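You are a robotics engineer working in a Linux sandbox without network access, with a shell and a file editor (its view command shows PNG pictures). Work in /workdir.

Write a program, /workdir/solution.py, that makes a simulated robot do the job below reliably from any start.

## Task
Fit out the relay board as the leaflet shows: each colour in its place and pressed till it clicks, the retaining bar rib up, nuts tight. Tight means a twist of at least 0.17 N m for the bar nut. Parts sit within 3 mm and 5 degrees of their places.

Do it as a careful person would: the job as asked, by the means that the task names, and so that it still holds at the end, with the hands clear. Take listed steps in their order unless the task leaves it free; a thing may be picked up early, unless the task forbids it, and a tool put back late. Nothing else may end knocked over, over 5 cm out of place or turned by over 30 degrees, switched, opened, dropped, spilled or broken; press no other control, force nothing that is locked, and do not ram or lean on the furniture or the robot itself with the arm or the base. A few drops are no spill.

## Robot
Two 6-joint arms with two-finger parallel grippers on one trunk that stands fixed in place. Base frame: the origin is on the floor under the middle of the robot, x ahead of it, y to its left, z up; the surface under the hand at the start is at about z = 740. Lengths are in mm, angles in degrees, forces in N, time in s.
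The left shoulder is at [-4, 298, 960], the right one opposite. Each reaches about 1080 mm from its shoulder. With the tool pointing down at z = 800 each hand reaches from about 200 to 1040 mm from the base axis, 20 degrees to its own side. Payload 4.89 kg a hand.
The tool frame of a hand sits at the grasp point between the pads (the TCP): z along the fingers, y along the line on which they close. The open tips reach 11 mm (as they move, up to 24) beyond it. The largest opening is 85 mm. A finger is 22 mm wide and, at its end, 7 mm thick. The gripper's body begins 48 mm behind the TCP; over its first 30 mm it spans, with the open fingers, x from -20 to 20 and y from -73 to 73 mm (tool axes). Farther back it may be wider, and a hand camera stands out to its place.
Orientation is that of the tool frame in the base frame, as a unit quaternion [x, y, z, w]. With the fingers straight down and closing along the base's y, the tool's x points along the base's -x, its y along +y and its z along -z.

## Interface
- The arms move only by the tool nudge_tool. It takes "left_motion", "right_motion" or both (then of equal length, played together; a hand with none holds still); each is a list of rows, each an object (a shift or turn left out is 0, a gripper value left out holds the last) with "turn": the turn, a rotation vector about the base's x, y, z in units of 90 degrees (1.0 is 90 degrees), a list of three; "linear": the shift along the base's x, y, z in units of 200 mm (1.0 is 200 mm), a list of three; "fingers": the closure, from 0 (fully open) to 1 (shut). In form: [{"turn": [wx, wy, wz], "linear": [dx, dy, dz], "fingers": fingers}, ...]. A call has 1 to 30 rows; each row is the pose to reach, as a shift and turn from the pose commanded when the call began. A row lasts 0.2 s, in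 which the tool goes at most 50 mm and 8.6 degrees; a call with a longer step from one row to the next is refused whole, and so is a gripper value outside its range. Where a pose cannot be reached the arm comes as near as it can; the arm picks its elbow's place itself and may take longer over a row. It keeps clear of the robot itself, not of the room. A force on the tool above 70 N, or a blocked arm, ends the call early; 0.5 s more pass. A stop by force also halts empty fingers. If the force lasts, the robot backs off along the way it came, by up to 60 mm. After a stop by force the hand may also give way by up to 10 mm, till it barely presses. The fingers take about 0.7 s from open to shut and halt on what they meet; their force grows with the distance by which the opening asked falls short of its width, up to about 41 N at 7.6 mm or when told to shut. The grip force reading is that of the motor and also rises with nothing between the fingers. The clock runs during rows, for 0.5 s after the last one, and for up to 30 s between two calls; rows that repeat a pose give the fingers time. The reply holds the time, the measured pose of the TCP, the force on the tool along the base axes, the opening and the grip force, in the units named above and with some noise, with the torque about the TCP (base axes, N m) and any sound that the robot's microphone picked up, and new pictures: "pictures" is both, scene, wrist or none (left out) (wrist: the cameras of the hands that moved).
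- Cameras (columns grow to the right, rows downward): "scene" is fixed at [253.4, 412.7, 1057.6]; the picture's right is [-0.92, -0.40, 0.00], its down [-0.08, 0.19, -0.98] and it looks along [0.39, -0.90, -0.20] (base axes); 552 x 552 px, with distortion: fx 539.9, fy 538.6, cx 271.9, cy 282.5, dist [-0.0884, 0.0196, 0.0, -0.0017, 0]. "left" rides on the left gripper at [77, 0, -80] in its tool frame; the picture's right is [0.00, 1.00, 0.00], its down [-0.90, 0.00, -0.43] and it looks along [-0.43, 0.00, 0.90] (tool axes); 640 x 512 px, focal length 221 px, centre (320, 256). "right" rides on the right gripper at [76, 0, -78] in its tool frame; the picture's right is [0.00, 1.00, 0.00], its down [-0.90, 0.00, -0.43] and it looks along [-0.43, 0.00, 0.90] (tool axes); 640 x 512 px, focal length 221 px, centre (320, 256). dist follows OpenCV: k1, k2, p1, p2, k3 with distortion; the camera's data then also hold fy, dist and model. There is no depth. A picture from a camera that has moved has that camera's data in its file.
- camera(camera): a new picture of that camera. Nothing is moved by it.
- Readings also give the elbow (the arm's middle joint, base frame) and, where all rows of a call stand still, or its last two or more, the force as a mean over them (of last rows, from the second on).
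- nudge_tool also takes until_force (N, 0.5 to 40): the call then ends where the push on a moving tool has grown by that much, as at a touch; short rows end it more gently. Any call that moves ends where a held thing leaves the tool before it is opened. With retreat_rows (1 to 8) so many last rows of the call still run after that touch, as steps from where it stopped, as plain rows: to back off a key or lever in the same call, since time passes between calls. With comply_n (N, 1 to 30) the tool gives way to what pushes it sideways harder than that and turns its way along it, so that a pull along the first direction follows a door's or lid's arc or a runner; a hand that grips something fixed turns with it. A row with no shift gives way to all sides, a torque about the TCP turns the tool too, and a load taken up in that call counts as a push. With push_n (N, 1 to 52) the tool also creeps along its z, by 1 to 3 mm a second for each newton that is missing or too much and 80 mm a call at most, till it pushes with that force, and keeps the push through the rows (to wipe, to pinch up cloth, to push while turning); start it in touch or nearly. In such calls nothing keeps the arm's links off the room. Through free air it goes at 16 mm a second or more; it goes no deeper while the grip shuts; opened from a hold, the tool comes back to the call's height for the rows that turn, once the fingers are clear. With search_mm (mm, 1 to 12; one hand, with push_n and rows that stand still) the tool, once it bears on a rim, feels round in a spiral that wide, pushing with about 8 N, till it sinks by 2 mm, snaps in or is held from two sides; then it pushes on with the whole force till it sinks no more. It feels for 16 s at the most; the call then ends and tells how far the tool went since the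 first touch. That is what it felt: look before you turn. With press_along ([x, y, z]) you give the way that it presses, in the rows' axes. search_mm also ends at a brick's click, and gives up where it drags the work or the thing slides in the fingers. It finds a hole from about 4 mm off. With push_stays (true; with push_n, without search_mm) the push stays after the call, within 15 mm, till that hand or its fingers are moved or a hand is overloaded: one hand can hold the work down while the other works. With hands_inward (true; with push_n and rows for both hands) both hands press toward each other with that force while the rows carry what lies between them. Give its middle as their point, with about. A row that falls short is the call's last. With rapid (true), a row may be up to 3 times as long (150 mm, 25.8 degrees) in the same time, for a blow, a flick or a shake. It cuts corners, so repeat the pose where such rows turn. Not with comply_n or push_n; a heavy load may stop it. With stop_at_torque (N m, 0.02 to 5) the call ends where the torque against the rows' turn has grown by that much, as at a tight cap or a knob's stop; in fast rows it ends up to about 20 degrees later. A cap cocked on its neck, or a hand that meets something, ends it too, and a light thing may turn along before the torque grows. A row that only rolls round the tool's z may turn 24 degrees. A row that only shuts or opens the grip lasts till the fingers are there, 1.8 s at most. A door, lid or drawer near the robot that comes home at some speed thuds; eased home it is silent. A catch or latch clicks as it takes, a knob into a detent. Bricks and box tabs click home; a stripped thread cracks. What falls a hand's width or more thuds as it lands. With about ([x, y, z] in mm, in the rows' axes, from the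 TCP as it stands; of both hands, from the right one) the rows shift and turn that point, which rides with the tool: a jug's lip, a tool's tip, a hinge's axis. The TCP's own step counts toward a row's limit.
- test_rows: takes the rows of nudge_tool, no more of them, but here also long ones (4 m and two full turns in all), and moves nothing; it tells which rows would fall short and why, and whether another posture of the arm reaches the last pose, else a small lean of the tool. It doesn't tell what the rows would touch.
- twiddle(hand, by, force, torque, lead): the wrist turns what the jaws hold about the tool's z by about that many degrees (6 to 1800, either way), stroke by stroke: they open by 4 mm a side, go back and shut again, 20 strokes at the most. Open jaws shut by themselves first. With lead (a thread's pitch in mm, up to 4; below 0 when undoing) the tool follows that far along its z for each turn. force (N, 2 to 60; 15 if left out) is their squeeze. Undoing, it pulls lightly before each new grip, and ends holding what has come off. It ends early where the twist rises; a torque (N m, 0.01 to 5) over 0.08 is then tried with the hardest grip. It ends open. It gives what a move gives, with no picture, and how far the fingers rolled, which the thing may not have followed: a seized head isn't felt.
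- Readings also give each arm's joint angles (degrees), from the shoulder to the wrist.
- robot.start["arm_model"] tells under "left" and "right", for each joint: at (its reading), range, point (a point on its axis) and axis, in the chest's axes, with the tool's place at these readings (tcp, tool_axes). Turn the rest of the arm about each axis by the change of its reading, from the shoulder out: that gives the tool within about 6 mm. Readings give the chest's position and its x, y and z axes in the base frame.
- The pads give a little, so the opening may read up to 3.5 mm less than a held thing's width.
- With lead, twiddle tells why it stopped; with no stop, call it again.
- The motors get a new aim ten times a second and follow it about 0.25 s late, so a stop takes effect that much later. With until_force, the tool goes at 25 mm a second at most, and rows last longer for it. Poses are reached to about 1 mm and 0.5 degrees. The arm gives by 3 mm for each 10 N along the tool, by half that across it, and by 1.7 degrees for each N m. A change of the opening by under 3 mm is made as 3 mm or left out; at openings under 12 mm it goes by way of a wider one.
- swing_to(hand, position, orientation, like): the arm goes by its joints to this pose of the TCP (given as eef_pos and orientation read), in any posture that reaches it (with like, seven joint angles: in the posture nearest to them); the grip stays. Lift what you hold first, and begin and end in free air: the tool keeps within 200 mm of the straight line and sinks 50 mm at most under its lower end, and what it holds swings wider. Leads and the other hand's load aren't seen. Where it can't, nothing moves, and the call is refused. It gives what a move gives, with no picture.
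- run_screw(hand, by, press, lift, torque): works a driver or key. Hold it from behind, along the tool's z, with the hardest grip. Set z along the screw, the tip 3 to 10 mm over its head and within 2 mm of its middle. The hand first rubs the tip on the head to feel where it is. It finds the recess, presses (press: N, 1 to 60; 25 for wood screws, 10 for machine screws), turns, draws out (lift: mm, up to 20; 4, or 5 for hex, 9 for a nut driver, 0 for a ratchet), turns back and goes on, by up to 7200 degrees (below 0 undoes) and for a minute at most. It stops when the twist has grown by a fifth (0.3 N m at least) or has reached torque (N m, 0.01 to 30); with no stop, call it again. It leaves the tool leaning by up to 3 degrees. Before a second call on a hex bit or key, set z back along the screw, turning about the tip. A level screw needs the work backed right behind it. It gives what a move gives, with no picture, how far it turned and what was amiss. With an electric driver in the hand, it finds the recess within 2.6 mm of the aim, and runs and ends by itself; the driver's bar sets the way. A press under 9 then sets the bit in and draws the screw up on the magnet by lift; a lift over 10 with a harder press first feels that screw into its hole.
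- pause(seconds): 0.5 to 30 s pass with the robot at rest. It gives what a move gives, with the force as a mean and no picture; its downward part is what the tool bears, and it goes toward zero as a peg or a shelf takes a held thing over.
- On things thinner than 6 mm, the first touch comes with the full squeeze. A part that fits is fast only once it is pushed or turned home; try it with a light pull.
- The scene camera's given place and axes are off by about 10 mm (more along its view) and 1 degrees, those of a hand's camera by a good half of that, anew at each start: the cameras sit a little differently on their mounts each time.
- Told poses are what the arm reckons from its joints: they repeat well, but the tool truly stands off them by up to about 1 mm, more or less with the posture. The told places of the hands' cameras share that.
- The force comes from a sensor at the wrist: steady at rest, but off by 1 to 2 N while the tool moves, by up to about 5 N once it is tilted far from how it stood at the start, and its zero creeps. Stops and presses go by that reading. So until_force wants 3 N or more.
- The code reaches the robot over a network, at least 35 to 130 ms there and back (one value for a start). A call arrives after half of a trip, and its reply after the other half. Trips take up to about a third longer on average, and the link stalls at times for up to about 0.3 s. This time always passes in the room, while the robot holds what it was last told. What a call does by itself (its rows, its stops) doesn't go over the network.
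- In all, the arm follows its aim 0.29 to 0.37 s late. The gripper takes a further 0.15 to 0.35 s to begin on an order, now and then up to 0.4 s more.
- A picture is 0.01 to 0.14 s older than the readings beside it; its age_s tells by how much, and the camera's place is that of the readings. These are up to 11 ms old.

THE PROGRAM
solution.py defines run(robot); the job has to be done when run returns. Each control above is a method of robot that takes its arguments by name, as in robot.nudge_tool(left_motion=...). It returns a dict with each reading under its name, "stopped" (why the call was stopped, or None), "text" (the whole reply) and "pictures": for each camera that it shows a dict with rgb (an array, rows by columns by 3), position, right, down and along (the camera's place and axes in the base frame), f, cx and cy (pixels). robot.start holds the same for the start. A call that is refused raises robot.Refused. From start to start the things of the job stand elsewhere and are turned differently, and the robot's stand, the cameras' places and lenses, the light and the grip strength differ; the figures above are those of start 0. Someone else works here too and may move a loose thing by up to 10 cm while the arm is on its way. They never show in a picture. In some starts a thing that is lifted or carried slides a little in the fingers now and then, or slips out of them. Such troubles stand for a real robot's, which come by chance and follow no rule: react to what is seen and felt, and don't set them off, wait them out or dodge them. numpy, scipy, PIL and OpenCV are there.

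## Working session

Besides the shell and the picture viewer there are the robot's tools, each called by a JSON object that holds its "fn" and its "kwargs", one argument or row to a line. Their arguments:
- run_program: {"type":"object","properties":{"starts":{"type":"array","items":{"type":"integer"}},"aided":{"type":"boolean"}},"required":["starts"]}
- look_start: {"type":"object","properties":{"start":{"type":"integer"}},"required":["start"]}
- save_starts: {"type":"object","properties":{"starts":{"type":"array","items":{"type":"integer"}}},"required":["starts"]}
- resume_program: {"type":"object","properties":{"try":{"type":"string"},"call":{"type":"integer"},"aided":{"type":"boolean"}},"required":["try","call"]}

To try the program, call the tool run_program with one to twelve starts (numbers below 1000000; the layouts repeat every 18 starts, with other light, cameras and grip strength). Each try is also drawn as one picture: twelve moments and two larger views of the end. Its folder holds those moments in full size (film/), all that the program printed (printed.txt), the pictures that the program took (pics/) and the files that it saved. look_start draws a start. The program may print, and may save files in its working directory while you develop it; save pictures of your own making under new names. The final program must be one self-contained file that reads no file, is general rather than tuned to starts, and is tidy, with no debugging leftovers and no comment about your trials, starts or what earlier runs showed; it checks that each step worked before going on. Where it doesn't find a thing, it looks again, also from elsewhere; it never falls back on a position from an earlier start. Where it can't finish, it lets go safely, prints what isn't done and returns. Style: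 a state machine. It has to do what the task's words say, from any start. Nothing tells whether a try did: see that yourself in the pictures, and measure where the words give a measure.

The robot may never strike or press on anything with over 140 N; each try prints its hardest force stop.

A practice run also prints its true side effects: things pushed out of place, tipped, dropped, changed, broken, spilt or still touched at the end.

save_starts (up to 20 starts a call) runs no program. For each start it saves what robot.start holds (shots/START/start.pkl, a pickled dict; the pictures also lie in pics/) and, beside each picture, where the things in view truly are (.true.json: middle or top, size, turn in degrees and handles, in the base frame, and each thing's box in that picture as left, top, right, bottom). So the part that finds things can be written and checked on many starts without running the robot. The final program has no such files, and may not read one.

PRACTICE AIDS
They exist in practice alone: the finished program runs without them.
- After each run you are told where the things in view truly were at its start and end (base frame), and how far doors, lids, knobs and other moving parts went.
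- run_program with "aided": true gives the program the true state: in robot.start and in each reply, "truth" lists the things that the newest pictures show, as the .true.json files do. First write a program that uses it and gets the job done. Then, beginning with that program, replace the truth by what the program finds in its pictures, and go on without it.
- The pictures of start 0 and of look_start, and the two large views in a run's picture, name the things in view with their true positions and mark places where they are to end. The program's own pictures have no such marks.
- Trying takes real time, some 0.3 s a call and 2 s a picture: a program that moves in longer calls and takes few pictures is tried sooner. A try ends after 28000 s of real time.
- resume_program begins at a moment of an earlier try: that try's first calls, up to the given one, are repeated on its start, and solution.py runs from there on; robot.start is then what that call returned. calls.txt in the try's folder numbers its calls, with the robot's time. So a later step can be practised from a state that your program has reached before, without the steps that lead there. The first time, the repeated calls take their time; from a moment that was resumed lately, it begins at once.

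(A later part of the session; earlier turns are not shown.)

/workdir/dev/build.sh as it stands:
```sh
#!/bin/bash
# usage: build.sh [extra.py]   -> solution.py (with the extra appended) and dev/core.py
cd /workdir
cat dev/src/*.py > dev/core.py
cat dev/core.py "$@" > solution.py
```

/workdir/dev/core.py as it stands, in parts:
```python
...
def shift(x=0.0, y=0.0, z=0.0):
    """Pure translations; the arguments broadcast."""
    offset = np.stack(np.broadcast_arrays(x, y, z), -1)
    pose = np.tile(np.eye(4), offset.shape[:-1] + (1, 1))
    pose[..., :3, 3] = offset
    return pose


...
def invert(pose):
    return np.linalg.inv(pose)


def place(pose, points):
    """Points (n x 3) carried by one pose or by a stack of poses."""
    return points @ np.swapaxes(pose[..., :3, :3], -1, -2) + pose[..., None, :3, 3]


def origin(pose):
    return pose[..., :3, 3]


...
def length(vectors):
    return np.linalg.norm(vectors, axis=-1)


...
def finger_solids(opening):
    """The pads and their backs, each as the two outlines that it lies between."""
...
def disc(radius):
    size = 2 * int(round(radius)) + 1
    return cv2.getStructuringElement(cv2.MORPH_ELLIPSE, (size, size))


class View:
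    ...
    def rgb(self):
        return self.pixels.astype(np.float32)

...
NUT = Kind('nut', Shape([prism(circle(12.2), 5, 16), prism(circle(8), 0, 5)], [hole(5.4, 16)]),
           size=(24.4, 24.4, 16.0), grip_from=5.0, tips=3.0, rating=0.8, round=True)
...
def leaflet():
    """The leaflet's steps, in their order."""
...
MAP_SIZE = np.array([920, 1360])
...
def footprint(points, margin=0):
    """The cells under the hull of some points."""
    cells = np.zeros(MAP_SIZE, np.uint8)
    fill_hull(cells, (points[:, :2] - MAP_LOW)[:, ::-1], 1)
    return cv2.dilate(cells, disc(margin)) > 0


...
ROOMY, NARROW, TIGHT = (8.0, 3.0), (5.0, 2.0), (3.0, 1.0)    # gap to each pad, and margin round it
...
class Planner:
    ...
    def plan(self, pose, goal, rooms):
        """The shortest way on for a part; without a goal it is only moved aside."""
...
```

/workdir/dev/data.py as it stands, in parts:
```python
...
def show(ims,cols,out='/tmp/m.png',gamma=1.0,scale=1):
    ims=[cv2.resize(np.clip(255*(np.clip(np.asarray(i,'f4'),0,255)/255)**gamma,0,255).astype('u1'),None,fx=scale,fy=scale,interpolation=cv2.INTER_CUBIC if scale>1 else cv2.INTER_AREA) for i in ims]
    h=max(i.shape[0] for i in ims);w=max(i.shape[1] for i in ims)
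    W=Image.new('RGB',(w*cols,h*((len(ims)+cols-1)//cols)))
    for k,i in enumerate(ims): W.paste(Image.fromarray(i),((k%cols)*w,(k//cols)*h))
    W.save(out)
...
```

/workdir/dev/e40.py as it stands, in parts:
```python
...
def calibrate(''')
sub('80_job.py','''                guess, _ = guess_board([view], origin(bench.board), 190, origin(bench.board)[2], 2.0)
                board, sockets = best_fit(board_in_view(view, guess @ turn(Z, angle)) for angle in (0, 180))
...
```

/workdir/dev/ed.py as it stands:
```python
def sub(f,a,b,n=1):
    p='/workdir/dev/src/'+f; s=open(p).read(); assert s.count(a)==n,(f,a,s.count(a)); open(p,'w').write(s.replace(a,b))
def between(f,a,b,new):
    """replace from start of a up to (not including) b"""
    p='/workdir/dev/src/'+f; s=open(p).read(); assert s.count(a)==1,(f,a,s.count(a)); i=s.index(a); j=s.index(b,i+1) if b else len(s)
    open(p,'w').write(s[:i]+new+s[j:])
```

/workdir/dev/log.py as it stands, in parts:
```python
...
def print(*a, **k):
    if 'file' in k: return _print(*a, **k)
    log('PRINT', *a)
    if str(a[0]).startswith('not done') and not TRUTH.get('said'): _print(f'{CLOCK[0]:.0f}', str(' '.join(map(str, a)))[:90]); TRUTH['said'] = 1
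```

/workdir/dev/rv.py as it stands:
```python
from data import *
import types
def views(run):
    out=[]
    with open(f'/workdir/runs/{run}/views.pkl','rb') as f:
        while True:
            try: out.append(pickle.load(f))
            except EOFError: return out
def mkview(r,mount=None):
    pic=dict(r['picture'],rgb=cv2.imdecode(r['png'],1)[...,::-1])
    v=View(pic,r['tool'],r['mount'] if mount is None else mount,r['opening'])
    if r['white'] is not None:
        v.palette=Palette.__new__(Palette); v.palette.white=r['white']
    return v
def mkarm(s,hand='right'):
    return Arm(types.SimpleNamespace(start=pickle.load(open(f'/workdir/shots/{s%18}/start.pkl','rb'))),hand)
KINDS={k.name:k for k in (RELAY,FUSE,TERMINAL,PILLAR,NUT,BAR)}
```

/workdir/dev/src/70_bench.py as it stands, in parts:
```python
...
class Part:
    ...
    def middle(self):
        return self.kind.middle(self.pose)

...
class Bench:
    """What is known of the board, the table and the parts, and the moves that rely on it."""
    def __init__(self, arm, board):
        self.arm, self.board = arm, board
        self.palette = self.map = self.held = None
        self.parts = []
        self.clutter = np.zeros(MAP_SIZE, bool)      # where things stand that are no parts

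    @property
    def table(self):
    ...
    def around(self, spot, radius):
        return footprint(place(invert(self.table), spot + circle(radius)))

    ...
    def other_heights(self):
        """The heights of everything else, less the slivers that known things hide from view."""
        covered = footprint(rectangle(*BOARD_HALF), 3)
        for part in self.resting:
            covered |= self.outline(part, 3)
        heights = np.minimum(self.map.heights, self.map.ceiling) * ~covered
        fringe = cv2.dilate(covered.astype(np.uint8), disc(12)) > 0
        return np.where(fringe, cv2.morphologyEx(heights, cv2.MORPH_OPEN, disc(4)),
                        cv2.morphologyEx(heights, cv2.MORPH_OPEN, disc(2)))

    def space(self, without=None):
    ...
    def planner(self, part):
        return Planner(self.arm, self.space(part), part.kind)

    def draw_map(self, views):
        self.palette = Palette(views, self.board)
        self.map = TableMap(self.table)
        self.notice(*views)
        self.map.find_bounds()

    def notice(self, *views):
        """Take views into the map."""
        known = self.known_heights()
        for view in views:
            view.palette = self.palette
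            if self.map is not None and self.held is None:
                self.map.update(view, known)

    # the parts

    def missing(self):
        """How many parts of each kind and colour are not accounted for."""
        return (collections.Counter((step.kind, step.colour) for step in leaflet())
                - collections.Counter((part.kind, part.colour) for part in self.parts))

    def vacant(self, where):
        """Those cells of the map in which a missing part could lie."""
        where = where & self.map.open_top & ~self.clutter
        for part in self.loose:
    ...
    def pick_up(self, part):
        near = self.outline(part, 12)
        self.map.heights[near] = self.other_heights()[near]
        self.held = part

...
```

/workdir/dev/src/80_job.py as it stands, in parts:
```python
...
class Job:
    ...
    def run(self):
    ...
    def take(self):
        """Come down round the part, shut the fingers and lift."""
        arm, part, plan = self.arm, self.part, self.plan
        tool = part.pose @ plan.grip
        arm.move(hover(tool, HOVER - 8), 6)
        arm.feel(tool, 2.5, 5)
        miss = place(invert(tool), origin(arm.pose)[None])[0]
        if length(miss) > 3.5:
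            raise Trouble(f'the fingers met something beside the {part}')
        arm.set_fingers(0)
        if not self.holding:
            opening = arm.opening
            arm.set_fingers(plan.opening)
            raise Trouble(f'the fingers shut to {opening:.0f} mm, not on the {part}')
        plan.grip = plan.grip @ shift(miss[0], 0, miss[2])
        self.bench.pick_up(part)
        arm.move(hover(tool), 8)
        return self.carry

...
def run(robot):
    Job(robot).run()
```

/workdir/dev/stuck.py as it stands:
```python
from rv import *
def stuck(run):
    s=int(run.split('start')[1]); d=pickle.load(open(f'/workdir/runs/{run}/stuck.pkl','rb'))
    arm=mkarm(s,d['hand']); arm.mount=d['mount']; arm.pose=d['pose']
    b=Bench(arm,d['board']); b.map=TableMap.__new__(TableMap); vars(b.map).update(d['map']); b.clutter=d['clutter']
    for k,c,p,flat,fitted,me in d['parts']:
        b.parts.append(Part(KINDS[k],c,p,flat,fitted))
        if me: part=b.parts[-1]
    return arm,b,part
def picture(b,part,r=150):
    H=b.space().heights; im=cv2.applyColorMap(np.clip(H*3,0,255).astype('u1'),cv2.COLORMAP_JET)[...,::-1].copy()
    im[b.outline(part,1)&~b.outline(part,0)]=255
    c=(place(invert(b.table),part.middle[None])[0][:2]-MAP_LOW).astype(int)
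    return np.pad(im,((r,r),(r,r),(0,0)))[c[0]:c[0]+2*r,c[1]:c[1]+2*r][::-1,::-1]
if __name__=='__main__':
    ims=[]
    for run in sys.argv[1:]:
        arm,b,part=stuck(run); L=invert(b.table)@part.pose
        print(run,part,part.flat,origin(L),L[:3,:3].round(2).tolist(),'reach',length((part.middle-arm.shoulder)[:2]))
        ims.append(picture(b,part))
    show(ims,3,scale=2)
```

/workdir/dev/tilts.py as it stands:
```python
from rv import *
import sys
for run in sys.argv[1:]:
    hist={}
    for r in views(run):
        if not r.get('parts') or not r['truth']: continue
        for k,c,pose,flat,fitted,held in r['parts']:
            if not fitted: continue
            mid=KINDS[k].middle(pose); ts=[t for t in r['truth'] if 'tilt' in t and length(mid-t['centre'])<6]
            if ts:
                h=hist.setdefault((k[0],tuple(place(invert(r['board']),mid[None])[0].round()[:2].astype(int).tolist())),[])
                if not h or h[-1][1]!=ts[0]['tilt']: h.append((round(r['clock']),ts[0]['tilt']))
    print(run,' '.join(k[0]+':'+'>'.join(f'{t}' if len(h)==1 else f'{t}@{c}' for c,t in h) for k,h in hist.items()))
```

```bash
cd /workdir; cat > dev/e43.py <<'E'
from ed import *
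sub('70_bench.py','''        self.clutter = np.zeros(MAP_SIZE, bool)      # where things stand that are no parts
''','''        self.clutter = np.zeros(MAP_SIZE, bool)      # where things stand that are no parts
        self.touched = np.zeros(MAP_SIZE, bool)      # where the fingers may have met something
''')
sub('70_bench.py','''        return np.where(fringe, cv2.morphologyEx(heights, cv2.MORPH_OPEN, disc(4)),
                        cv2.morphologyEx(heights, cv2.MORPH_OPEN, disc(2)))
''','''        return np.select([self.touched, fringe], [heights, cv2.morphologyEx(heights, cv2.MORPH_OPEN, disc(4))],
                         cv2.morphologyEx(heights, cv2.MORPH_OPEN, disc(2)))
''')
sub('70_bench.py','''    # the parts

''','''    def notice_touch(self):
        """Take into the map that the fingers have met something, until it is seen not to be so."""
        for solid in finger_solids(self.arm.opening):
            corners = place(invert(self.table) @ self.arm.pose, np.vstack(solid))
            under = footprint(corners, 2)
            self.map.heights[under] = np.maximum(self.map.heights[under], corners[:, 2].min() + 2)
            self.touched |= under

    # the parts

''')
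sub('80_job.py','''        if length(miss) > 3.5:
''','''        if length(miss) > 3.5:
            self.bench.notice_touch()
''')
E
cd dev; python3 e43.py; cd ..; dev/build.sh
cat > dev/rebuild.py <<'E'
from rv import *
from stuck import picture
def rebuild(run,upto,hook=None):
    R=views(run); s=int(run.split('start')[1])
    first=next(r for r in R if r['parts']); hand='right' if origin(first['board'])[1]<0 else 'left'
    arm=mkarm(s,hand); arm.mount=first['mount']; b=Bench(arm,first['board'])
    b.draw_map([mkview(r,arm.mount) for r in R if r['state'] in('confirm_board','calibrate_camera','map_table')])
    old=[]
    for r in R[first['n']:upto+1]:
        new=[Part(KINDS[k],c,p,flat,fitted) for k,c,p,flat,fitted,held in r['parts']]
        b.parts=old
        for p in old:
            if not p.fitted and not any(q.kind is p.kind and length(q.middle-p.middle)<6 for q in new) and r['state']!='search': b.pick_up(p)
        b.held=None; b.parts=old=new
        arm.pose=r['tool']; b.notice(mkview(r))
        if hook: hook(r,arm,b)
    part=r['part'] and min(b.parts,key=lambda p:length(p.middle-KINDS[r['part'][0]].middle(r['part'][2])))
    return arm,b,part,R
E
cat > dev/t25.py <<'E'
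from rebuild import *
ims=[]
def hook(r,arm,b):
    if r['n']==73:
        part=min(b.parts,key=lambda p:length(p.middle-NUT.middle(r['part'][2]))); ims.append(picture(b,part,60))
        arm.pose=shift(z=7.5)@r['part'][2]@r['plan']['grip']; arm.opening=41.7; b.notice_touch(); ims.append(picture(b,part,60))
arm,b,part,R=rebuild('027_start224',79,hook)
ims.append(picture(b,part,60)); 
keep=b.touched.copy(); b.touched[:]=True; ims.append(picture(b,part,60)); b.touched=keep
show(ims,4,scale=3)
for rooms in ((ROOMY,NARROW),(TIGHT,)):
    p=b.planner(part).plan(part.pose,b.board@leaflet()[-1].place,rooms)
    if p: T=invert(b.table)@part.pose@p.grip; print(p.room,p.final,origin(T),T[:3,:3].round(2).tolist())
    else: print(None)
E
dev/py dev/t25.py
```

```text
(8.0, 3.0) False [-167.06   62.02   28.72] [[-1.0, -0.0, -0.09], [-0.0, 1.0, 0.0], [0.09, 0.0, -1.0]]
(3.0, 1.0) True [-165.64   62.03   27.02] [[-1.0, -0.0, -0.0], [-0.0, 1.0, 0.0], [0.0, 0.0, -1.0]]
```

View /tmp/m.png

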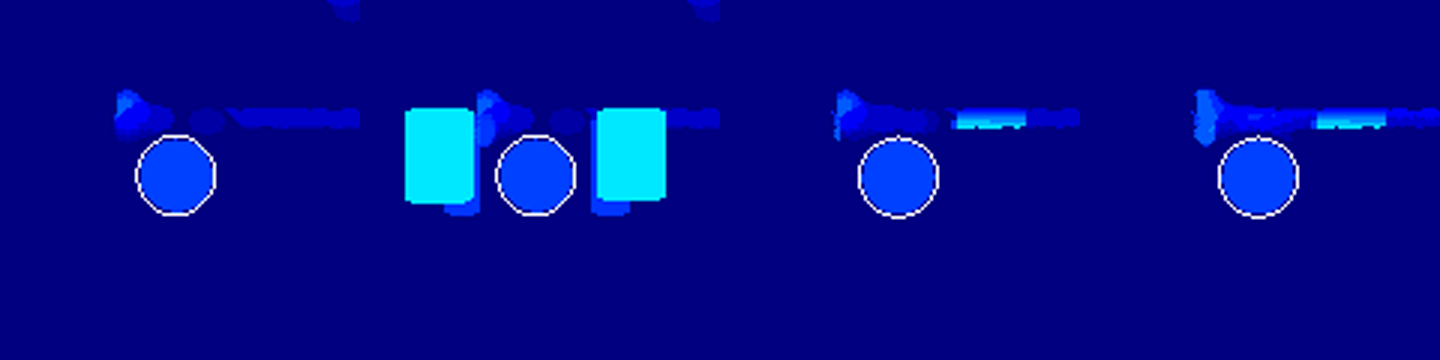

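```bash
cd /workdir; cat > dev/e44.py <<'E'
from ed import *
between('70_bench.py','        for solid in finger_solids(self.arm.opening):','    # the parts\n','''        self.touched |= self.around(origin(self.arm.pose), 55)
        for tip, _ in finger_solids(self.arm.opening)[::2]:
            corners = place(invert(self.table) @ self.arm.pose, tip)
            under = footprint(corners, 2)
            self.map.heights[under] = np.maximum(self.map.heights[under], corners[:, 2].min() + 2)

''')
sub('70_bench.py','# where the fingers may have met something','# where the fingers have met something: slivers count')
E
cd dev; python3 e44.py; cd ..; dev/build.sh; dev/py dev/t25.py
```

```text
(8.0, 3.0) False [-168.53   61.24   30.53] [[-0.97, -0.26, -0.0], [-0.26, 0.97, 0.0], [0.0, 0.0, -1.0]]
(3.0, 1.0) False [-163.96   62.47   30.44] [[-0.96, -0.26, -0.09], [-0.26, 0.97, -0.02], [0.09, 0.0, -1.0]]
```

```bash
cd /workdir; mkdir -p bak/src_08; cp dev/src/*.py bak/src_08/; dev/build.sh dev/log.py dev/stress.py
```

```text
(no output)
```

{"fn": "run_program", "kwargs": {
  "starts": [234,236,239,240,243,245,247,249],
  "aided": true
}}

```text
start 234: the program ran to its end; ended at 2550 s after 666 calls; force stops 0; side effects: none; picture: runs/028_start234/film.png
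truly, at the start (base frame, mm): retaining bar middle [535.0, -360.0, 761.0], turned -90.0 degrees; pillar middle [489.0, -441.0, 762.0], turned -31.0 degrees; pillar middle [787.0, -342.0, 762.0], turned -14.0 degrees; orange relay middle [567.0, -181.0, 750.0], turned 43.0 degrees; blue relay middle [612.0, -105.0, 750.0], turned -140.0 degrees; blue relay middle [829.0, -233.0, 750.0], turned 47.0 degrees; orange relay middle [485.0, -123.0, 750.0], turned -95.0 degrees; red fuse plug middle [481.0, -373.0, 746.0], turned -13.0 degrees; yellow fuse plug middle [819.0, -398.0, 746.0], turned -30.0 degrees; brown fuse plug middle [739.0, -171.0, 746.0], turned -100.0 degrees; green terminal block middle [609.0, -706.0, 748.0], turned -91.0 degrees; green terminal block middle [634.0, -552.0, 748.0], turned -139.0 degrees; grey terminal block middle [714.0, -520.0, 748.0], turned 95.0 degrees; green terminal block middle [665.0, -603.0, 748.0], turned 54.0 degrees; bar nut middle [787.0, -538.0, 748.0], turned -151.0 degrees; bar nut middle [828.0, -488.0, 748.0], turned -149.0 degrees
truly, at the end (base frame, mm): retaining bar middle [722.0, -359.0, 806.0], turned -90.0 degrees; pillar middle [722.0, -468.0, 776.0], turned 170.0 degrees; pillar middle [722.0, -252.0, 776.0], turned -37.0 degrees; orange relay middle [722.0, -288.0, 774.0], turned 90.0 degrees; blue relay middle [722.0, -384.0, 774.0], turned 90.0 degrees; blue relay middle [722.0, -336.0, 774.0], turned 90.0 degrees; orange relay middle [722.0, -432.0, 774.0], turned 90.0 degrees; red fuse plug middle [675.0, -305.0, 767.0], turned -90.0 degrees; yellow fuse plug middle [675.0, -360.0, 767.0], turned 90.0 degrees; brown fuse plug middle [675.0, -415.0, 767.0], turned -90.0 degrees; green terminal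 block middle [632.0, -334.0, 766.0], turned -90.0 degrees; green terminal block middle [632.0, -282.0, 766.0], turned -90.0 degrees; grey terminal block middle [632.0, -386.0, 766.0], turned -90.0 degrees; green terminal block middle [632.0, -438.0, 766.0], turned 90.0 degrees; bar nut middle [722.0, -468.0, 812.0], turned 178.0 degrees; bar nut middle [722.0, -252.0, 812.0], turned -103.0 degrees

start 236: the program ran to its end; ended at 3131 s after 807 calls; force stops 0; side effects: none; picture: runs/028_start236/film.png
truly, at the start (base frame, mm): retaining bar middle [704.0, 194.0, 761.0], turned -45.0 degrees; pillar middle [1029.0, 190.0, 762.0], turned 47.0 degrees; pillar middle [1019.0, 272.0, 762.0], turned -21.0 degrees; orange relay middle [921.0, 355.0, 750.0], turned 135.0 degrees; blue relay middle [848.0, 421.0, 750.0], turned 84.0 degrees; blue relay middle [540.0, 332.0, 750.0], turned -160.0 degrees; orange relay middle [641.0, 168.0, 750.0], turned 84.0 degrees; red fuse plug middle [691.0, 480.0, 746.0], turned 122.0 degrees; yellow fuse plug middle [623.0, 373.0, 746.0], turned -3.0 degrees; brown fuse plug middle [637.0, 615.0, 746.0], turned -177.0 degrees; green terminal block middle [664.0, 416.0, 748.0], turned -2.0 degrees; green terminal block middle [781.0, 51.0, 748.0], turned 86.0 degrees; grey terminal block middle [880.0, 148.0, 748.0], turned 95.0 degrees; green terminal block middle [1054.0, 227.0, 748.0], turned -60.0 degrees; bar nut middle [996.0, 109.0, 748.0], turned 64.0 degrees; bar nut middle [739.0, 94.0, 748.0], turned 51.0 degrees
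truly, at the end (base frame, mm): retaining bar middle [835.0, 327.0, 806.0], turned -45.0 degrees; pillar middle [913.0, 250.0, 776.0], turned 98.0 degrees; pillar middle [759.0, 403.0, 776.0], turned 84.0 degrees; orange relay middle [785.0, 378.0, 774.0], turned -45.0 degrees; blue relay middle [819.0, 344.0, 774.0], turned -45.0 degrees; blue relay middle [853.0, 310.0, 774.0], turned -45.0 degrees; orange relay middle [887.0, 276.0, 774.0], turned 135.0 degrees; red fuse plug middle [764.0, 332.0, 767.0], turned -47.0 degrees; yellow fuse plug middle [803.0, 293.0, 767.0], turned -45.0 degrees; brown fuse plug middle [842.0, 255.0, 767.0], turned -45.0 degrees; green terminal block middle [717.0, 318.0, 766.0], turned -45.0 degrees; green terminal block middle [754.0, 281.0, 766.0], turned -45.0 degrees; grey terminal block middle [791.0, 245.0, 766.0], turned 135.0 degrees; green terminal block middle [827.0, 208.0, 766.0], turned -45.0 degrees; bar nut middle [912.0, 250.0, 812.0], turned 45.0 degrees; bar nut middle [759.0, 403.0, 812.0], turned 130.0 degrees

start 239: the program ran to its end; ended at 2436 s after 704 calls; force stops 0; side effects: none; picture: runs/028_start239/film.png
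truly, at the start (base frame, mm): retaining bar middle [700.0, -293.0, 756.0], turned 100.0 degrees; pillar middle [690.0, -501.0, 762.0], turned -36.0 degrees; pillar middle [882.0, -521.0, 762.0], turned -169.0 degrees; orange relay middle [733.0, -133.0, 750.0], turned 46.0 degrees; blue relay middle [629.0, -203.0, 750.0], turned 118.0 degrees; blue relay middle [1030.0, -28.0, 750.0], turned -104.0 degrees; orange relay middle [785.0, -32.0, 750.0], turned 40.0 degrees; red fuse plug middle [874.0, -97.0, 746.0], turned -107.0 degrees; yellow fuse plug middle [654.0, -78.0, 746.0], turned -90.0 degrees; brown fuse plug middle [830.0, -159.0, 746.0], turned -19.0 degrees; green terminal block middle [750.0, -597.0, 748.0], turned 91.0 degrees; green terminal block middle [778.0, -665.0, 748.0], turned 61.0 degrees; grey terminal block middle [929.0, -574.0, 748.0], turned -21.0 degrees; green terminal block middle [921.0, -380.0, 748.0], turned -2.0 degrees; bar nut middle [674.0, -445.0, 748.0], turned 70.0 degrees; bar nut middle [703.0, -589.0, 748.0], turned -80.0 degrees
truly, at the end (base frame, mm): retaining bar middle [830.0, -527.0, 747.0], turned 157.0 degrees; pillar middle [872.0, -418.0, 776.0], turned -67.0 degrees; pillar middle [872.0, -201.0, 776.0], turned -95.0 degrees; orange relay middle [872.0, -238.0, 774.0], turned -90.0 degrees; blue relay middle [872.0, -286.0, 774.0], turned -90.0 degrees; blue relay middle [872.0, -334.0, 774.0], turned 90.0 degrees; orange relay middle [872.0, -382.0, 774.0], turned 90.0 degrees; red fuse plug middle [825.0, -255.0, 767.0], turned 90.0 degrees; yellow fuse plug middle [825.0, -310.0, 767.0], turned -90.0 degrees; brown fuse plug middle [825.0, -365.0, 767.0], turned -90.0 degrees; green terminal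 block middle [782.0, -284.0, 766.0], turned -90.0 degrees; green terminal block middle [782.0, -388.0, 766.0], turned -91.0 degrees; grey terminal block middle [782.0, -336.0, 766.0], turned -91.0 degrees; green terminal block middle [782.0, -232.0, 766.0], turned -90.0 degrees; bar nut middle [674.0, -445.0, 748.0], turned 70.0 degrees; bar nut middle [703.0, -589.0, 748.0], turned -80.0 degrees
2436 not done: metal bar on the pillars

start 240: the program ran to its end; ended at 2601 s after 693 calls; force stops 0; side effects: none; picture: runs/028_start240/film.png
truly, at the start (base frame, mm): retaining bar middle [513.0, -391.0, 753.0], turned -92.0 degrees; pillar middle [818.0, -235.0, 762.0], turned 48.0 degrees; pillar middle [727.0, -539.0, 762.0], turned 154.0 degrees; orange relay middle [504.0, -155.0, 750.0], turned -81.0 degrees; blue relay middle [786.0, -368.0, 750.0], turned -27.0 degrees; blue relay middle [551.0, -66.0, 750.0], turned 28.0 degrees; orange relay middle [745.0, -144.0, 750.0], turned -164.0 degrees; red fuse plug middle [659.0, -138.0, 746.0], turned 28.0 degrees; yellow fuse plug middle [742.0, -39.0, 746.0], turned 129.0 degrees; brown fuse plug middle [562.0, -136.0, 746.0], turned -54.0 degrees; green terminal block middle [790.0, -432.0, 748.0], turned -45.0 degrees; green terminal block middle [647.0, -612.0, 748.0], turned 170.0 degrees; grey terminal block middle [719.0, -579.0, 748.0], turned -84.0 degrees; green terminal block middle [580.0, -490.0, 748.0], turned 138.0 degrees; bar nut middle [821.0, -186.0, 748.0], turned -164.0 degrees; bar nut middle [583.0, -387.0, 748.0], turned -107.0 degrees
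truly, at the end (base frame, mm): 
skipped a step
2601 not done: metal bar on the pillars

start 243: the program ran to its end; ended at 2962 s after 778 calls; force stops 0; side effects: none; picture: runs/028_start243/film.png
truly, at the start (base frame, mm): retaining bar middle [598.0, -454.0, 753.0], turned -2.0 degrees; pillar middle [791.0, -601.0, 762.0], turned -160.0 degrees; pillar middle [763.0, -285.0, 762.0], turned 17.0 degrees; orange relay middle [855.0, -18.0, 750.0], turned 4.0 degrees; blue relay middle [670.0, -9.0, 750.0], turned 28.0 degrees; blue relay middle [703.0, -81.0, 750.0], turned 158.0 degrees; orange relay middle [528.0, -297.0, 750.0], turned -115.0 degrees; red fuse plug middle [575.0, -71.0, 746.0], turned -128.0 degrees; yellow fuse plug middle [576.0, 12.0, 746.0], turned 115.0 degrees; brown fuse plug middle [509.0, -8.0, 746.0], turned 72.0 degrees; green terminal block middle [638.0, -538.0, 748.0], turned -96.0 degrees; green terminal block middle [547.0, -687.0, 748.0], turned 70.0 degrees; grey terminal block middle [484.0, -116.0, 748.0], turned -36.0 degrees; green terminal block middle [474.0, -546.0, 748.0], turned -55.0 degrees; bar nut middle [747.0, -513.0, 748.0], turned 160.0 degrees; bar nut middle [757.0, -558.0, 748.0], turned 93.0 degrees
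truly, at the end (base frame, mm): retaining bar middle [598.0, -458.0, 747.0], turned 0.0 degrees; pillar middle [676.0, -452.0, 767.0], turned -170.0 degrees; pillar middle [672.0, -202.0, 776.0], turned 99.0 degrees; orange relay middle [672.0, -238.0, 774.0], turned -90.0 degrees; blue relay middle [672.0, -334.0, 774.0], turned 90.0 degrees; blue relay middle [672.0, -286.0, 774.0], turned -90.0 degrees; orange relay middle [672.0, -382.0, 774.0], turned 90.0 degrees; red fuse plug middle [625.0, -255.0, 767.0], turned -90.0 degrees; yellow fuse plug middle [637.0, -282.0, 760.0], turned 98.0 degrees; brown fuse plug middle [625.0, -365.0, 767.0], turned -90.0 degrees; green terminal block middle [582.0, -232.0, 766.0], turned -90.0 degrees; green terminal block middle [582.0, -388.0, 766.0], turned -90.0 degrees; grey terminal block middle [582.0, -336.0, 766.0], turned 90.0 degrees; green terminal block middle [582.0, -284.0, 766.0], turned 90.0 degrees; bar nut middle [747.0, -513.0, 748.0], turned 160.0 degrees; bar nut middle [757.0, -558.0, 748.0], turned 93.0 degrees
skipped a step
2962 not done: white pillar on the right stud

start 245: the program ran to its end; ended at 2324 s after 602 calls; force stops 0; side effects: none; picture: runs/028_start245/film.png
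truly, at the start (base frame, mm): retaining bar middle [497.0, -244.0, 759.0], turned 39.0 degrees; pillar middle [511.0, -590.0, 762.0], turned -66.0 degrees; pillar middle [721.0, -386.0, 762.0], turned 141.0 degrees; orange relay middle [822.0, -12.0, 750.0], turned 11.0 degrees; blue relay middle [707.0, -65.0, 750.0], turned 144.0 degrees; blue relay middle [546.0, -43.0, 750.0], turned 16.0 degrees; orange relay middle [649.0, -155.0, 750.0], turned -58.0 degrees; red fuse plug middle [775.0, -388.0, 746.0], turned -111.0 degrees; yellow fuse plug middle [444.0, -95.0, 746.0], turned 43.0 degrees; brown fuse plug middle [469.0, -23.0, 746.0], turned -5.0 degrees; green terminal block middle [579.0, -621.0, 748.0], turned 56.0 degrees; green terminal block middle [582.0, -459.0, 748.0], turned 20.0 degrees; grey terminal block middle [455.0, -423.0, 748.0], turned -133.0 degrees; green terminal block middle [710.0, -528.0, 748.0], turned -177.0 degrees; bar nut middle [642.0, -563.0, 748.0], turned 61.0 degrees; bar nut middle [517.0, -489.0, 748.0], turned -83.0 degrees
truly, at the end (base frame, mm): retaining bar middle [612.0, -92.0, 750.0], turned -149.0 degrees; pillar middle [672.0, -418.0, 776.0], turned -21.0 degrees; pillar middle [673.0, -202.0, 776.0], turned -128.0 degrees; orange relay middle [672.0, -382.0, 774.0], turned 90.0 degrees; blue relay middle [672.0, -334.0, 774.0], turned 90.0 degrees; blue relay middle [672.0, -286.0, 774.0], turned -90.0 degrees; orange relay middle [672.0, -238.0, 774.0], turned 90.0 degrees; red fuse plug middle [625.0, -255.0, 767.0], turned 90.0 degrees; yellow fuse plug middle [625.0, -310.0, 767.0], turned -90.0 degrees; brown fuse plug middle [625.0, -365.0, 767.0], turned -90.0 degrees; green terminal block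 middle [582.0, -388.0, 766.0], turned -90.0 degrees; green terminal block middle [582.0, -232.0, 766.0], turned -90.0 degrees; grey terminal block middle [582.0, -336.0, 766.0], turned -90.0 degrees; green terminal block middle [582.0, -284.0, 766.0], turned -89.0 degrees; bar nut middle [642.0, -563.0, 748.0], turned 61.0 degrees; bar nut middle [517.0, -489.0, 748.0], turned -83.0 degrees
2324 not done: metal bar on the pillars

start 247: the program ran to its end; ended at 3496 s after 893 calls; force stops 0; side effects: none; picture: runs/028_start247/film.png
truly, at the start (base frame, mm): retaining bar middle [585.0, -310.0, 761.0], turned -90.0 degrees; pillar middle [525.0, -371.0, 762.0], turned 88.0 degrees; pillar middle [701.0, -560.0, 762.0], turned -176.0 degrees; orange relay middle [771.0, -143.0, 750.0], turned 163.0 degrees; blue relay middle [611.0, -49.0, 750.0], turned 64.0 degrees; blue relay middle [611.0, -127.0, 750.0], turned 119.0 degrees; orange relay middle [525.0, -155.0, 750.0], turned -152.0 degrees; red fuse plug middle [570.0, -477.0, 746.0], turned 158.0 degrees; yellow fuse plug middle [790.0, -80.0, 746.0], turned 13.0 degrees; brown fuse plug middle [722.0, -19.0, 746.0], turned 65.0 degrees; green terminal block middle [646.0, -543.0, 748.0], turned 62.0 degrees; green terminal block middle [624.0, -481.0, 748.0], turned 23.0 degrees; grey terminal block middle [873.0, -237.0, 748.0], turned 11.0 degrees; green terminal block middle [637.0, -202.0, 748.0], turned 78.0 degrees; bar nut middle [590.0, -532.0, 748.0], turned -23.0 degrees; bar nut middle [635.0, -396.0, 748.0], turned -17.0 degrees
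truly, at the end (base frame, mm): retaining bar middle [772.0, -309.0, 806.0], turned -90.0 degrees; pillar middle [772.0, -202.0, 776.0], turned 158.0 degrees; pillar middle [772.0, -418.0, 776.0], turned -166.0 degrees; orange relay middle [772.0, -238.0, 774.0], turned 90.0 degrees; blue relay middle [772.0, -334.0, 774.0], turned 90.0 degrees; blue relay middle [772.0, -286.0, 774.0], turned -90.0 degrees; orange relay middle [772.0, -382.0, 774.0], turned 90.0 degrees; red fuse plug middle [725.0, -255.0, 767.0], turned -89.0 degrees; yellow fuse plug middle [725.0, -310.0, 767.0], turned 90.0 degrees; brown fuse plug middle [725.0, -365.0, 767.0], turned -90.0 degrees; green terminal block middle [681.0, -284.0, 766.0], turned 90.0 degrees; green terminal block middle [682.0, -388.0, 766.0], turned 90.0 degrees; grey terminal block middle [706.0, -280.0, 764.0], turned -82.0 degrees; green terminal block middle [680.0, -232.0, 767.0], turned -91.0 degrees; bar nut middle [772.0, -418.0, 812.0], turned -165.0 degrees; bar nut middle [772.0, -202.0, 812.0], turned -49.0 degrees
skipped a step

start 249: the program ran to its end; ended at 3090 s after 801 calls; force stops 0; side effects: none; picture: runs/028_start249/film.png
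truly, at the start (base frame, mm): retaining bar middle [604.0, -390.0, 761.0], turned 90.0 degrees; pillar middle [571.0, -700.0, 762.0], turned 45.0 degrees; pillar middle [658.0, -529.0, 762.0], turned 8.0 degrees; orange relay middle [680.0, -201.0, 750.0], turned 77.0 degrees; blue relay middle [594.0, -119.0, 750.0], turned -131.0 degrees; blue relay middle [711.0, -124.0, 750.0], turned -132.0 degrees; orange relay middle [521.0, -240.0, 750.0], turned -59.0 degrees; red fuse plug middle [463.0, -219.0, 746.0], turned 3.0 degrees; yellow fuse plug middle [533.0, -98.0, 746.0], turned 101.0 degrees; brown fuse plug middle [462.0, -124.0, 746.0], turned 129.0 degrees; green terminal block middle [743.0, -344.0, 748.0], turned 53.0 degrees; green terminal block middle [528.0, -581.0, 748.0], turned -175.0 degrees; grey terminal block middle [499.0, -495.0, 748.0], turned 75.0 degrees; green terminal block middle [436.0, -661.0, 748.0], turned -56.0 degrees; bar nut middle [498.0, -325.0, 748.0], turned -160.0 degrees; bar nut middle [731.0, -494.0, 748.0], turned -92.0 degrees
truly, at the end (base frame, mm): retaining bar middle [609.0, -641.0, 747.0], turned 0.0 degrees; pillar middle [672.0, -252.0, 776.0], turned 40.0 degrees; pillar middle [724.0, -323.0, 747.0], turned 23.0 degrees; orange relay middle [672.0, -288.0, 774.0], turned -90.0 degrees; blue relay middle [672.0, -384.0, 774.0], turned 90.0 degrees; blue relay middle [672.0, -336.0, 774.0], turned 90.0 degrees; orange relay middle [672.0, -432.0, 774.0], turned -90.0 degrees; red fuse plug middle [625.0, -305.0, 767.0], turned -90.0 degrees; yellow fuse plug middle [625.0, -360.0, 767.0], turned 90.0 degrees; brown fuse plug middle [625.0, -415.0, 767.0], turned -90.0 degrees; green terminal block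 middle [582.0, -282.0, 766.0], turned 90.0 degrees; green terminal block middle [582.0, -334.0, 766.0], turned -90.0 degrees; grey terminal block middle [582.0, -386.0, 766.0], turned -90.0 degrees; green terminal block middle [582.0, -438.0, 766.0], turned -90.0 degrees; bar nut middle [498.0, -325.0, 748.0], turned -160.0 degrees; bar nut middle [731.0, -494.0, 748.0], turned -92.0 degrees
3090 not done: white pillar on the right stud
```

```bash
cd /workdir; for s in 234 236 239 240 243 245 247 249; do echo == $s; grep -E "RAISED|Traceback|leant|DROP|SKIP" runs/028_start$s/log.txt | grep -v "dropped on purpose" | sed -e "s/RAISED Trouble//" -e "s/a move was stopped: stopped in row [0-9]* ([a-z]* hand): //" -e "s/call [0-9]*$//" -e 's/ at \[.*//'| awk '{t=$1; $1=""; if ($0==p) n++; else {if (p) printf "%s%s; ", substr(p,1,62), (n>1?" x" n:""); printf "%d", t; p=$0; n=1}} END{print p, "x" n}'; done; dev/py dev/tilts.py 028_start{234,236,239,240,243,245,247,249}
```

```text
== 234
154 DROP orange relay; 358 DROP blue relay; 521 carry ('the held thing left the tool; the comman; 845 DROP red fuse; 1037 DROP yellow fuse; 1443 carry ('the held thing left the tool; the comma; 1841 DROP white pillar x2
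== 236
426 DROP blue relay; 759 DROP yellow fuse; 816 carry ('the held thing left the tool; the command; 1083 take ('the held thing left the tool; the command; 1142 DROP brown fuse; 1383 study ('the green terminal is not where it seemed to be'); 1502 DROP green terminal; 1831 carry ('the held thing left the tool; the command; 1991 DROP grey terminal; 2424 DROP white pillar; 2614 DROP black nut x1
== 239
455 DROP orange relay; 646 DROP red fuse; 1048 DROP brown fuse; 1699 DROP white pillar x2; 2013 DROP metal bar; 2075 make_room ('there is no way to take the metal bar'); 2155 carry ('the metal bar has left the fingers'); 2208 take ('the fingers shut to 0 mm, not on the metal bar') x5
== 240
263 DROP blue relay; 901 DROP brown fuse; 1357 DROP grey terminal; 1433 make_room ('there is no way to take the grey terminal') x7; 1733 SKIP grey terminal in X3; 1815 DROP green terminal; 1998 DROP white pillar; 2175 study ('the metal bar is not where it seemed to be'); 2240 DROP metal bar; 2296 take ('the fingers shut to 0 mm, not on the metal bar') x6
== 243
250 study ('the blue relay is not where it seemed to be'); 374 DROP blue relay x2; 997 DROP yellow fuse; 1032 make_room ('there is no way to take the yellow fuse') x7; 1292 SKIP yellow fuse in F2; 1375 DROP brown fuse; 1700 DROP green terminal; 1941 DROP grey terminal; 2333 DROP white pillar x2; 2551 make_room ('there is no way to take the white pillar'); 2634 search ('the white pillar is not to be seen') x4; 2886 study ('the white pillar is not where it seemed to be'); 2946 search ('the white pillar is not to be seen') x1
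== 245
375 DROP blue relay; 734 DROP red fuse; 1280 DROP grey terminal; 1503 DROP green terminal; 1709 DROP metal bar; 1799 search ('the metal bar is not to be seen'); 1922 make_room ('there is no way to take the metal bar') x5; 2314 study ('the metal bar is not where it seemed to be') x1
== 247
369 DROP blue relay; 569 carry ('the held thing left the tool; the comma; 863 DROP red fuse; 1054 DROP yellow fuse; 1363 DROP green terminal x2; 1854 carry ('the held thing left the tool; the comma; 2012 DROP grey terminal; 2113 make_room ('there is no way to take the grey terminal') x6; 2341 SKIP grey terminal in X3; 2421 DROP white pillar x2; 2664 DROP metal bar; 3009 DROP black nut; 3163 carry ('the held thing left the tool; the comman x1
== 249
215 set_down ('the spot on the table is not free'); 380 DROP blue relay; 551 study ('the blue relay is not where it seemed to be'); 665 carry ('the held thing left the tool; the comman; 797 DROP orange relay; 1048 DROP red fuse; 1151 carry ('the held thing left the tool; the comma; 1472 DROP brown fuse; 1548 make_room ('there is no way to take the brown fuse'); 1888 DROP green terminal; 1947 carry ('the held thing left the tool; the comma; 2088 DROP green terminal; 2311 carry ('the held thing left the tool; the comma; 2566 DROP white pillar; 2715 make_room ('there is no way to take the white pillar') x8
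028_start234 r:0 r:0 r:0 r:0 f:0 f:0 f:0 t:0 t:0 t:0 t:0 p:0 p:0 b:0 n:0 n:0
028_start236 r:0 r:0 r:0 r:0 f:0 f:0 f:0 t:0 t:0 t:0 t:0 p:0 b:0 p:180 n:0 n:0
028_start239 r:0 r:0 r:0 r:0 f:1 f:0 f:0@1230>1@2020 t:0@1347>2@2020 t:0 t:0@1567>1@2162 t:0 p:0 p:0
028_start240 r:0@214>1@2247 r:0 r:0 r:0 f:0 f:0@856>2@2247>1@2484 f:1 t:0 t:0@1306>2@2484 t:0@1981>1@2546 p:0 p:0
028_start243 r:0 r:0 r:0 r:0 f:0 f:0 t:0 t:0 t:0 t:0 p:180
028_start245 r:0 r:0 r:0 r:0 f:0 f:0@970>1@1715 f:0 t:0@1149>2@1715 t:0 t:0 t:0 p:0 p:0
028_start247 r:0 r:0 r:0 r:0 f:0 f:0 f:0 t:0@1546>1@2670>10@2744 t:0@1807>1@2670>4@2744 t:0 p:0 p:0 b:0 n:0 n:0
028_start249 r:0 r:0 r:0 r:0 f:0 f:0 f:0 t:0 t:0 t:0 t:0 p:0
```

```bash
cd /workdir; for s in 239 240 245; do echo == $s; awk '/DROP metal bar/{f=1} f{print; n++} n>44{exit}' runs/028_start$s/log.txt | grep -E "find_bar|fit_bar|choose m|make_room|RAISED|refine|DROP" | cut -c1-170 | head -15; done
cat > dev/t26.py <<'E'
from rv import *
ims=[]
for a in sys.argv[1:]:
    run,t=a.split('@'); R=views('028_start'+run); c=[r for r in R if r['clock']>float(t)]
    r=c[0]; print(run,r['n'],r['state'],r['part'] and r['part'][:2],[(t['name'],t['centre'],t['tilt']) for t in r['truth'] if r['step'][0] in t['name'] and (r['step'][1] in t['name'] or r['step'][0] in('bar','pillar','nut'))])
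    ims.append(mkview(r).rgb[20:420,60:580])
show(ims,3,gamma=0.7)
E
dev/py dev/t26.py 239@2014 239@2170 240@2250 240@2280 245@1712 245@1900
```

```text
== 239
 2013.7 DROP metal bar at [ 41.5  -0.1 137.8]
 2031.0    find_bar metal bar v138 0.74 at [-131.     2.5   18.6] z-row [0.01, -0.84, 0.55] err [-65.8 -12.3 -19.9]
 2075.4    fit_bar metal bar v141 0.65 at [-144.    -0.9   12.2] z-row [0.0, -1.0, -0.03] err [-78.7 -15.7 -26.2]
 2075.4 make_room RAISED Trouble('there is no way to take the metal bar') call 625
 2075.4 PRINT make_room: there is no way to take the metal bar
 2097.4    find_bar metal bar v144 1.00 at [-72.6  11.7  44.2] z-row [-0.25, -0.76, 0.6] err [-7.3 -3.1  5.7]
 2132.4    fit_bar metal bar v147 0.90 at [-68.8  14.1  40.2] z-row [-0.25, -0.28, 0.93] err [-3.6 -0.7  1.8]
 2132.4 choose metal bar at [-69.  14.  40.] up 0.9 w14 gap8 lean 22>0 to [ -20. -240.] up 1 [1.8s #632]
 2141.4    refine approach bar v150 0.89 shift [-0.4 -0.1 -0.2] turn [ 1.2 -0.2  0.1] err [-3.2 -0.9  1.7]
 2155.7 carry RAISED Trouble('the metal bar has left the fingers') call 638
 2169.8    find_bar metal bar v151 1.15 at [  -1.1 -216.8   16. ] z-row [0.01, 0.03, 1.0] err [-0.7 -0.5  8.6]
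 2189.6    fit_bar metal bar v154 1.15 at [  -1.1 -216.5   15.7] z-row [0.0, 0.04, 1.0] err [-0.7 -0.3  8.3]
 2189.6 choose metal bar at [  -1. -217.   16.] up 1.0 w14 gap8 lean 2>0 FINAL [0.3s #646]
 2198.1    refine approach bar v157 1.15 shift [-0.4 -0.  -0.1] turn [ 0.1 -0.3  0. ] err [-0.4 -0.4  8.2]
 2208.9 take RAISED Trouble('the fingers shut to 0 mm, not on the metal bar') call 651
== 240
 2240.5 DROP metal bar at [ 42.2  -0.2 137.3]
 2257.6    find_bar metal bar v164 1.07 at [ -4.2 -17.3  55.4] z-row [-0.01, 0.08, 1.0] err [ 0.1 -1.2  7. ]
 2277.4    fit_bar metal bar v167 1.12 at [ -3.5 -17.2  55.7] z-row [-0.02, 0.15, 0.99] err [ 0.8 -1.1  7.2]
 2277.4 choose metal bar at [ -3. -17.  56.] up 1.0 w14 gap8 lean 9>0 FINAL [0.3s #622]
 2285.9    refine approach bar v170 1.09 shift [-0.6  0.4  0.8] turn [ 0.3 -1.2  0.4] err [ 0.4 -1.6  8.1]
 2296.5 take RAISED Trouble('the fingers shut to 0 mm, not on the metal bar') call 627
 2315.6    find_bar metal bar v171 1.12 at [ -5.5 -16.9  55.7] z-row [-0.01, 0.14, 0.99] err [ 0.8 -0.8  7.2]
 2336.8    fit_bar metal bar v174 1.14 at [ -5.4 -17.4  56.1] z-row [-0.01, 0.17, 0.99] err [ 0.8 -1.2  7.6]
 2336.8 choose metal bar at [ -5. -17.  56.] up 1.0 w14 gap8 lean 10>0 to [   0. -240.] up 1 [2.6s #635]
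 2347.5    refine approach bar v177 1.08 shift [-0.2  0.4  0.6] turn [ 0.  -0.9  0.3] err [ 0.5 -1.4  8.3]
 2359.2 take RAISED Trouble('the fingers shut to 0 mm, not on the metal bar') call 640
 2378.5    find_bar metal bar v178 1.02 at [-2.4 -2.7 55.1] z-row [-0.05, 0.21, 0.98] err [ 3.8 13.4  6.6]
 2398.9    fit_bar metal bar v181 1.13 at [ -5.4 -17.3  56. ] z-row [-0.01, 0.16, 0.99] err [ 0.8 -1.1  7.5]
 2398.9 choose metal bar at [ -5. -17.  56.] up 1.0 w14 gap8 lean 9>0 to [   0. -240.] up 1 [1.6s #648]
 2408.4    refine approach bar v184 1.08 shift [-0.3  0.3  0.4] turn [-0.3 -0.7  0.2] err [ 0.6 -1.4  8. ]
== 245
 1709.3 DROP metal bar at [ 42.   -0.4 138.2]
 1726.9    find_bar metal bar v108 0.63 at [-125.2  -20.8   38.8] z-row [0.16, -0.84, 0.52] err [ -99.2 -105.3   14.9]
 1799.7    find_bar metal bar v111 0.67 at [197.4 525.   11. ] z-row [-0.01, -0.2, 0.98] err [222.4 441.2 -12.9]
 1799.7 search RAISED Trouble('the metal bar is not to be seen') call 536
 1877.6    find_bar metal bar v122 0.69 at [-28.   85.7  29.9] z-row [-0.01, -1.0, -0.08] err [-2.2  1.4  6. ]
 1922.3    fit_bar metal bar v133 0.91 at [-31.3  85.6  25.3] z-row [-0.0, -0.99, -0.13] err [-5.5  1.3  1.4]
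 1922.3 make_room RAISED Trouble('there is no way to take the metal bar') call 551
 1922.3 PRINT make_room: there is no way to take the metal bar
 1943.8    find_bar metal bar v136 0.65 at [-28.4  84.2  29.5] z-row [0.01, 0.79, 0.61] err [-2.6 -0.1  5.6]
 1988.7    fit_bar metal bar v139 0.64 at [-28.9  84.9  31.6] z-row [-0.01, 0.82, 0.58] err [-3.1  0.7  7.7]
 1988.7 choose metal bar at [-29.  85.  32.] up 0.6 w14 gap8 lean 59>25 to [ 40. 300.] up 1 [1.5s #558]
 1998.5    refine approach bar v142 0.60 shift [-3.7 -4.1 -1.8] turn [-1.7  0.6 -2. ] err [-2.1 -3.1  3.3]
 1998.5 make_room RAISED Trouble('there is no way to take the metal bar') call 559
 1998.5 PRINT make_room: there is no way to take the metal bar
 2020.6    find_bar metal bar v143 0.66 at [-28.6  85.4  29.6] z-row [0.01, 0.81, 0.59] err [-2.8  1.2  5.7]
239 138 search None [('retaining bar', [765.0, -296.0, 778.0], 129), ('bar nut', [674.0, -445.0, 748.0], 0), ('bar nut', [703.0, -589.0, 748.0], 0)]
239 154 study ('bar', 'metal') [('retaining bar', [830.0, -527.0, 747.0], 180), ('bar nut', [674.0, -445.0, 748.0], 0), ('bar nut', [703.0, -589.0, 748.0], 0)]
240 165 search None [('retaining bar', [676.0, -328.0, 788.0], 178), ('bar nut', [841.0, -185.0, 748.0], 0), ('bar nut', [581.0, -131.0, 748.0], 0)]
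240 170 approach ('bar', 'metal') [('retaining bar', [676.0, -328.0, 788.0], 178), ('bar nut', [841.0, -185.0, 748.0], 0), ('bar nut', [581.0, -131.0, 748.0], 0)]
245 108 search None [('retaining bar', [604.0, -225.0, 764.0], 119), ('bar nut', [642.0, -563.0, 748.0], 0), ('bar nut', [517.0, -489.0, 748.0], 0)]
245 133 study ('bar', 'metal') [('retaining bar', [604.0, -225.0, 764.0], 119), ('bar nut', [642.0, -563.0, 748.0], 0), ('bar nut', [517.0, -489.0, 748.0], 0)]
```

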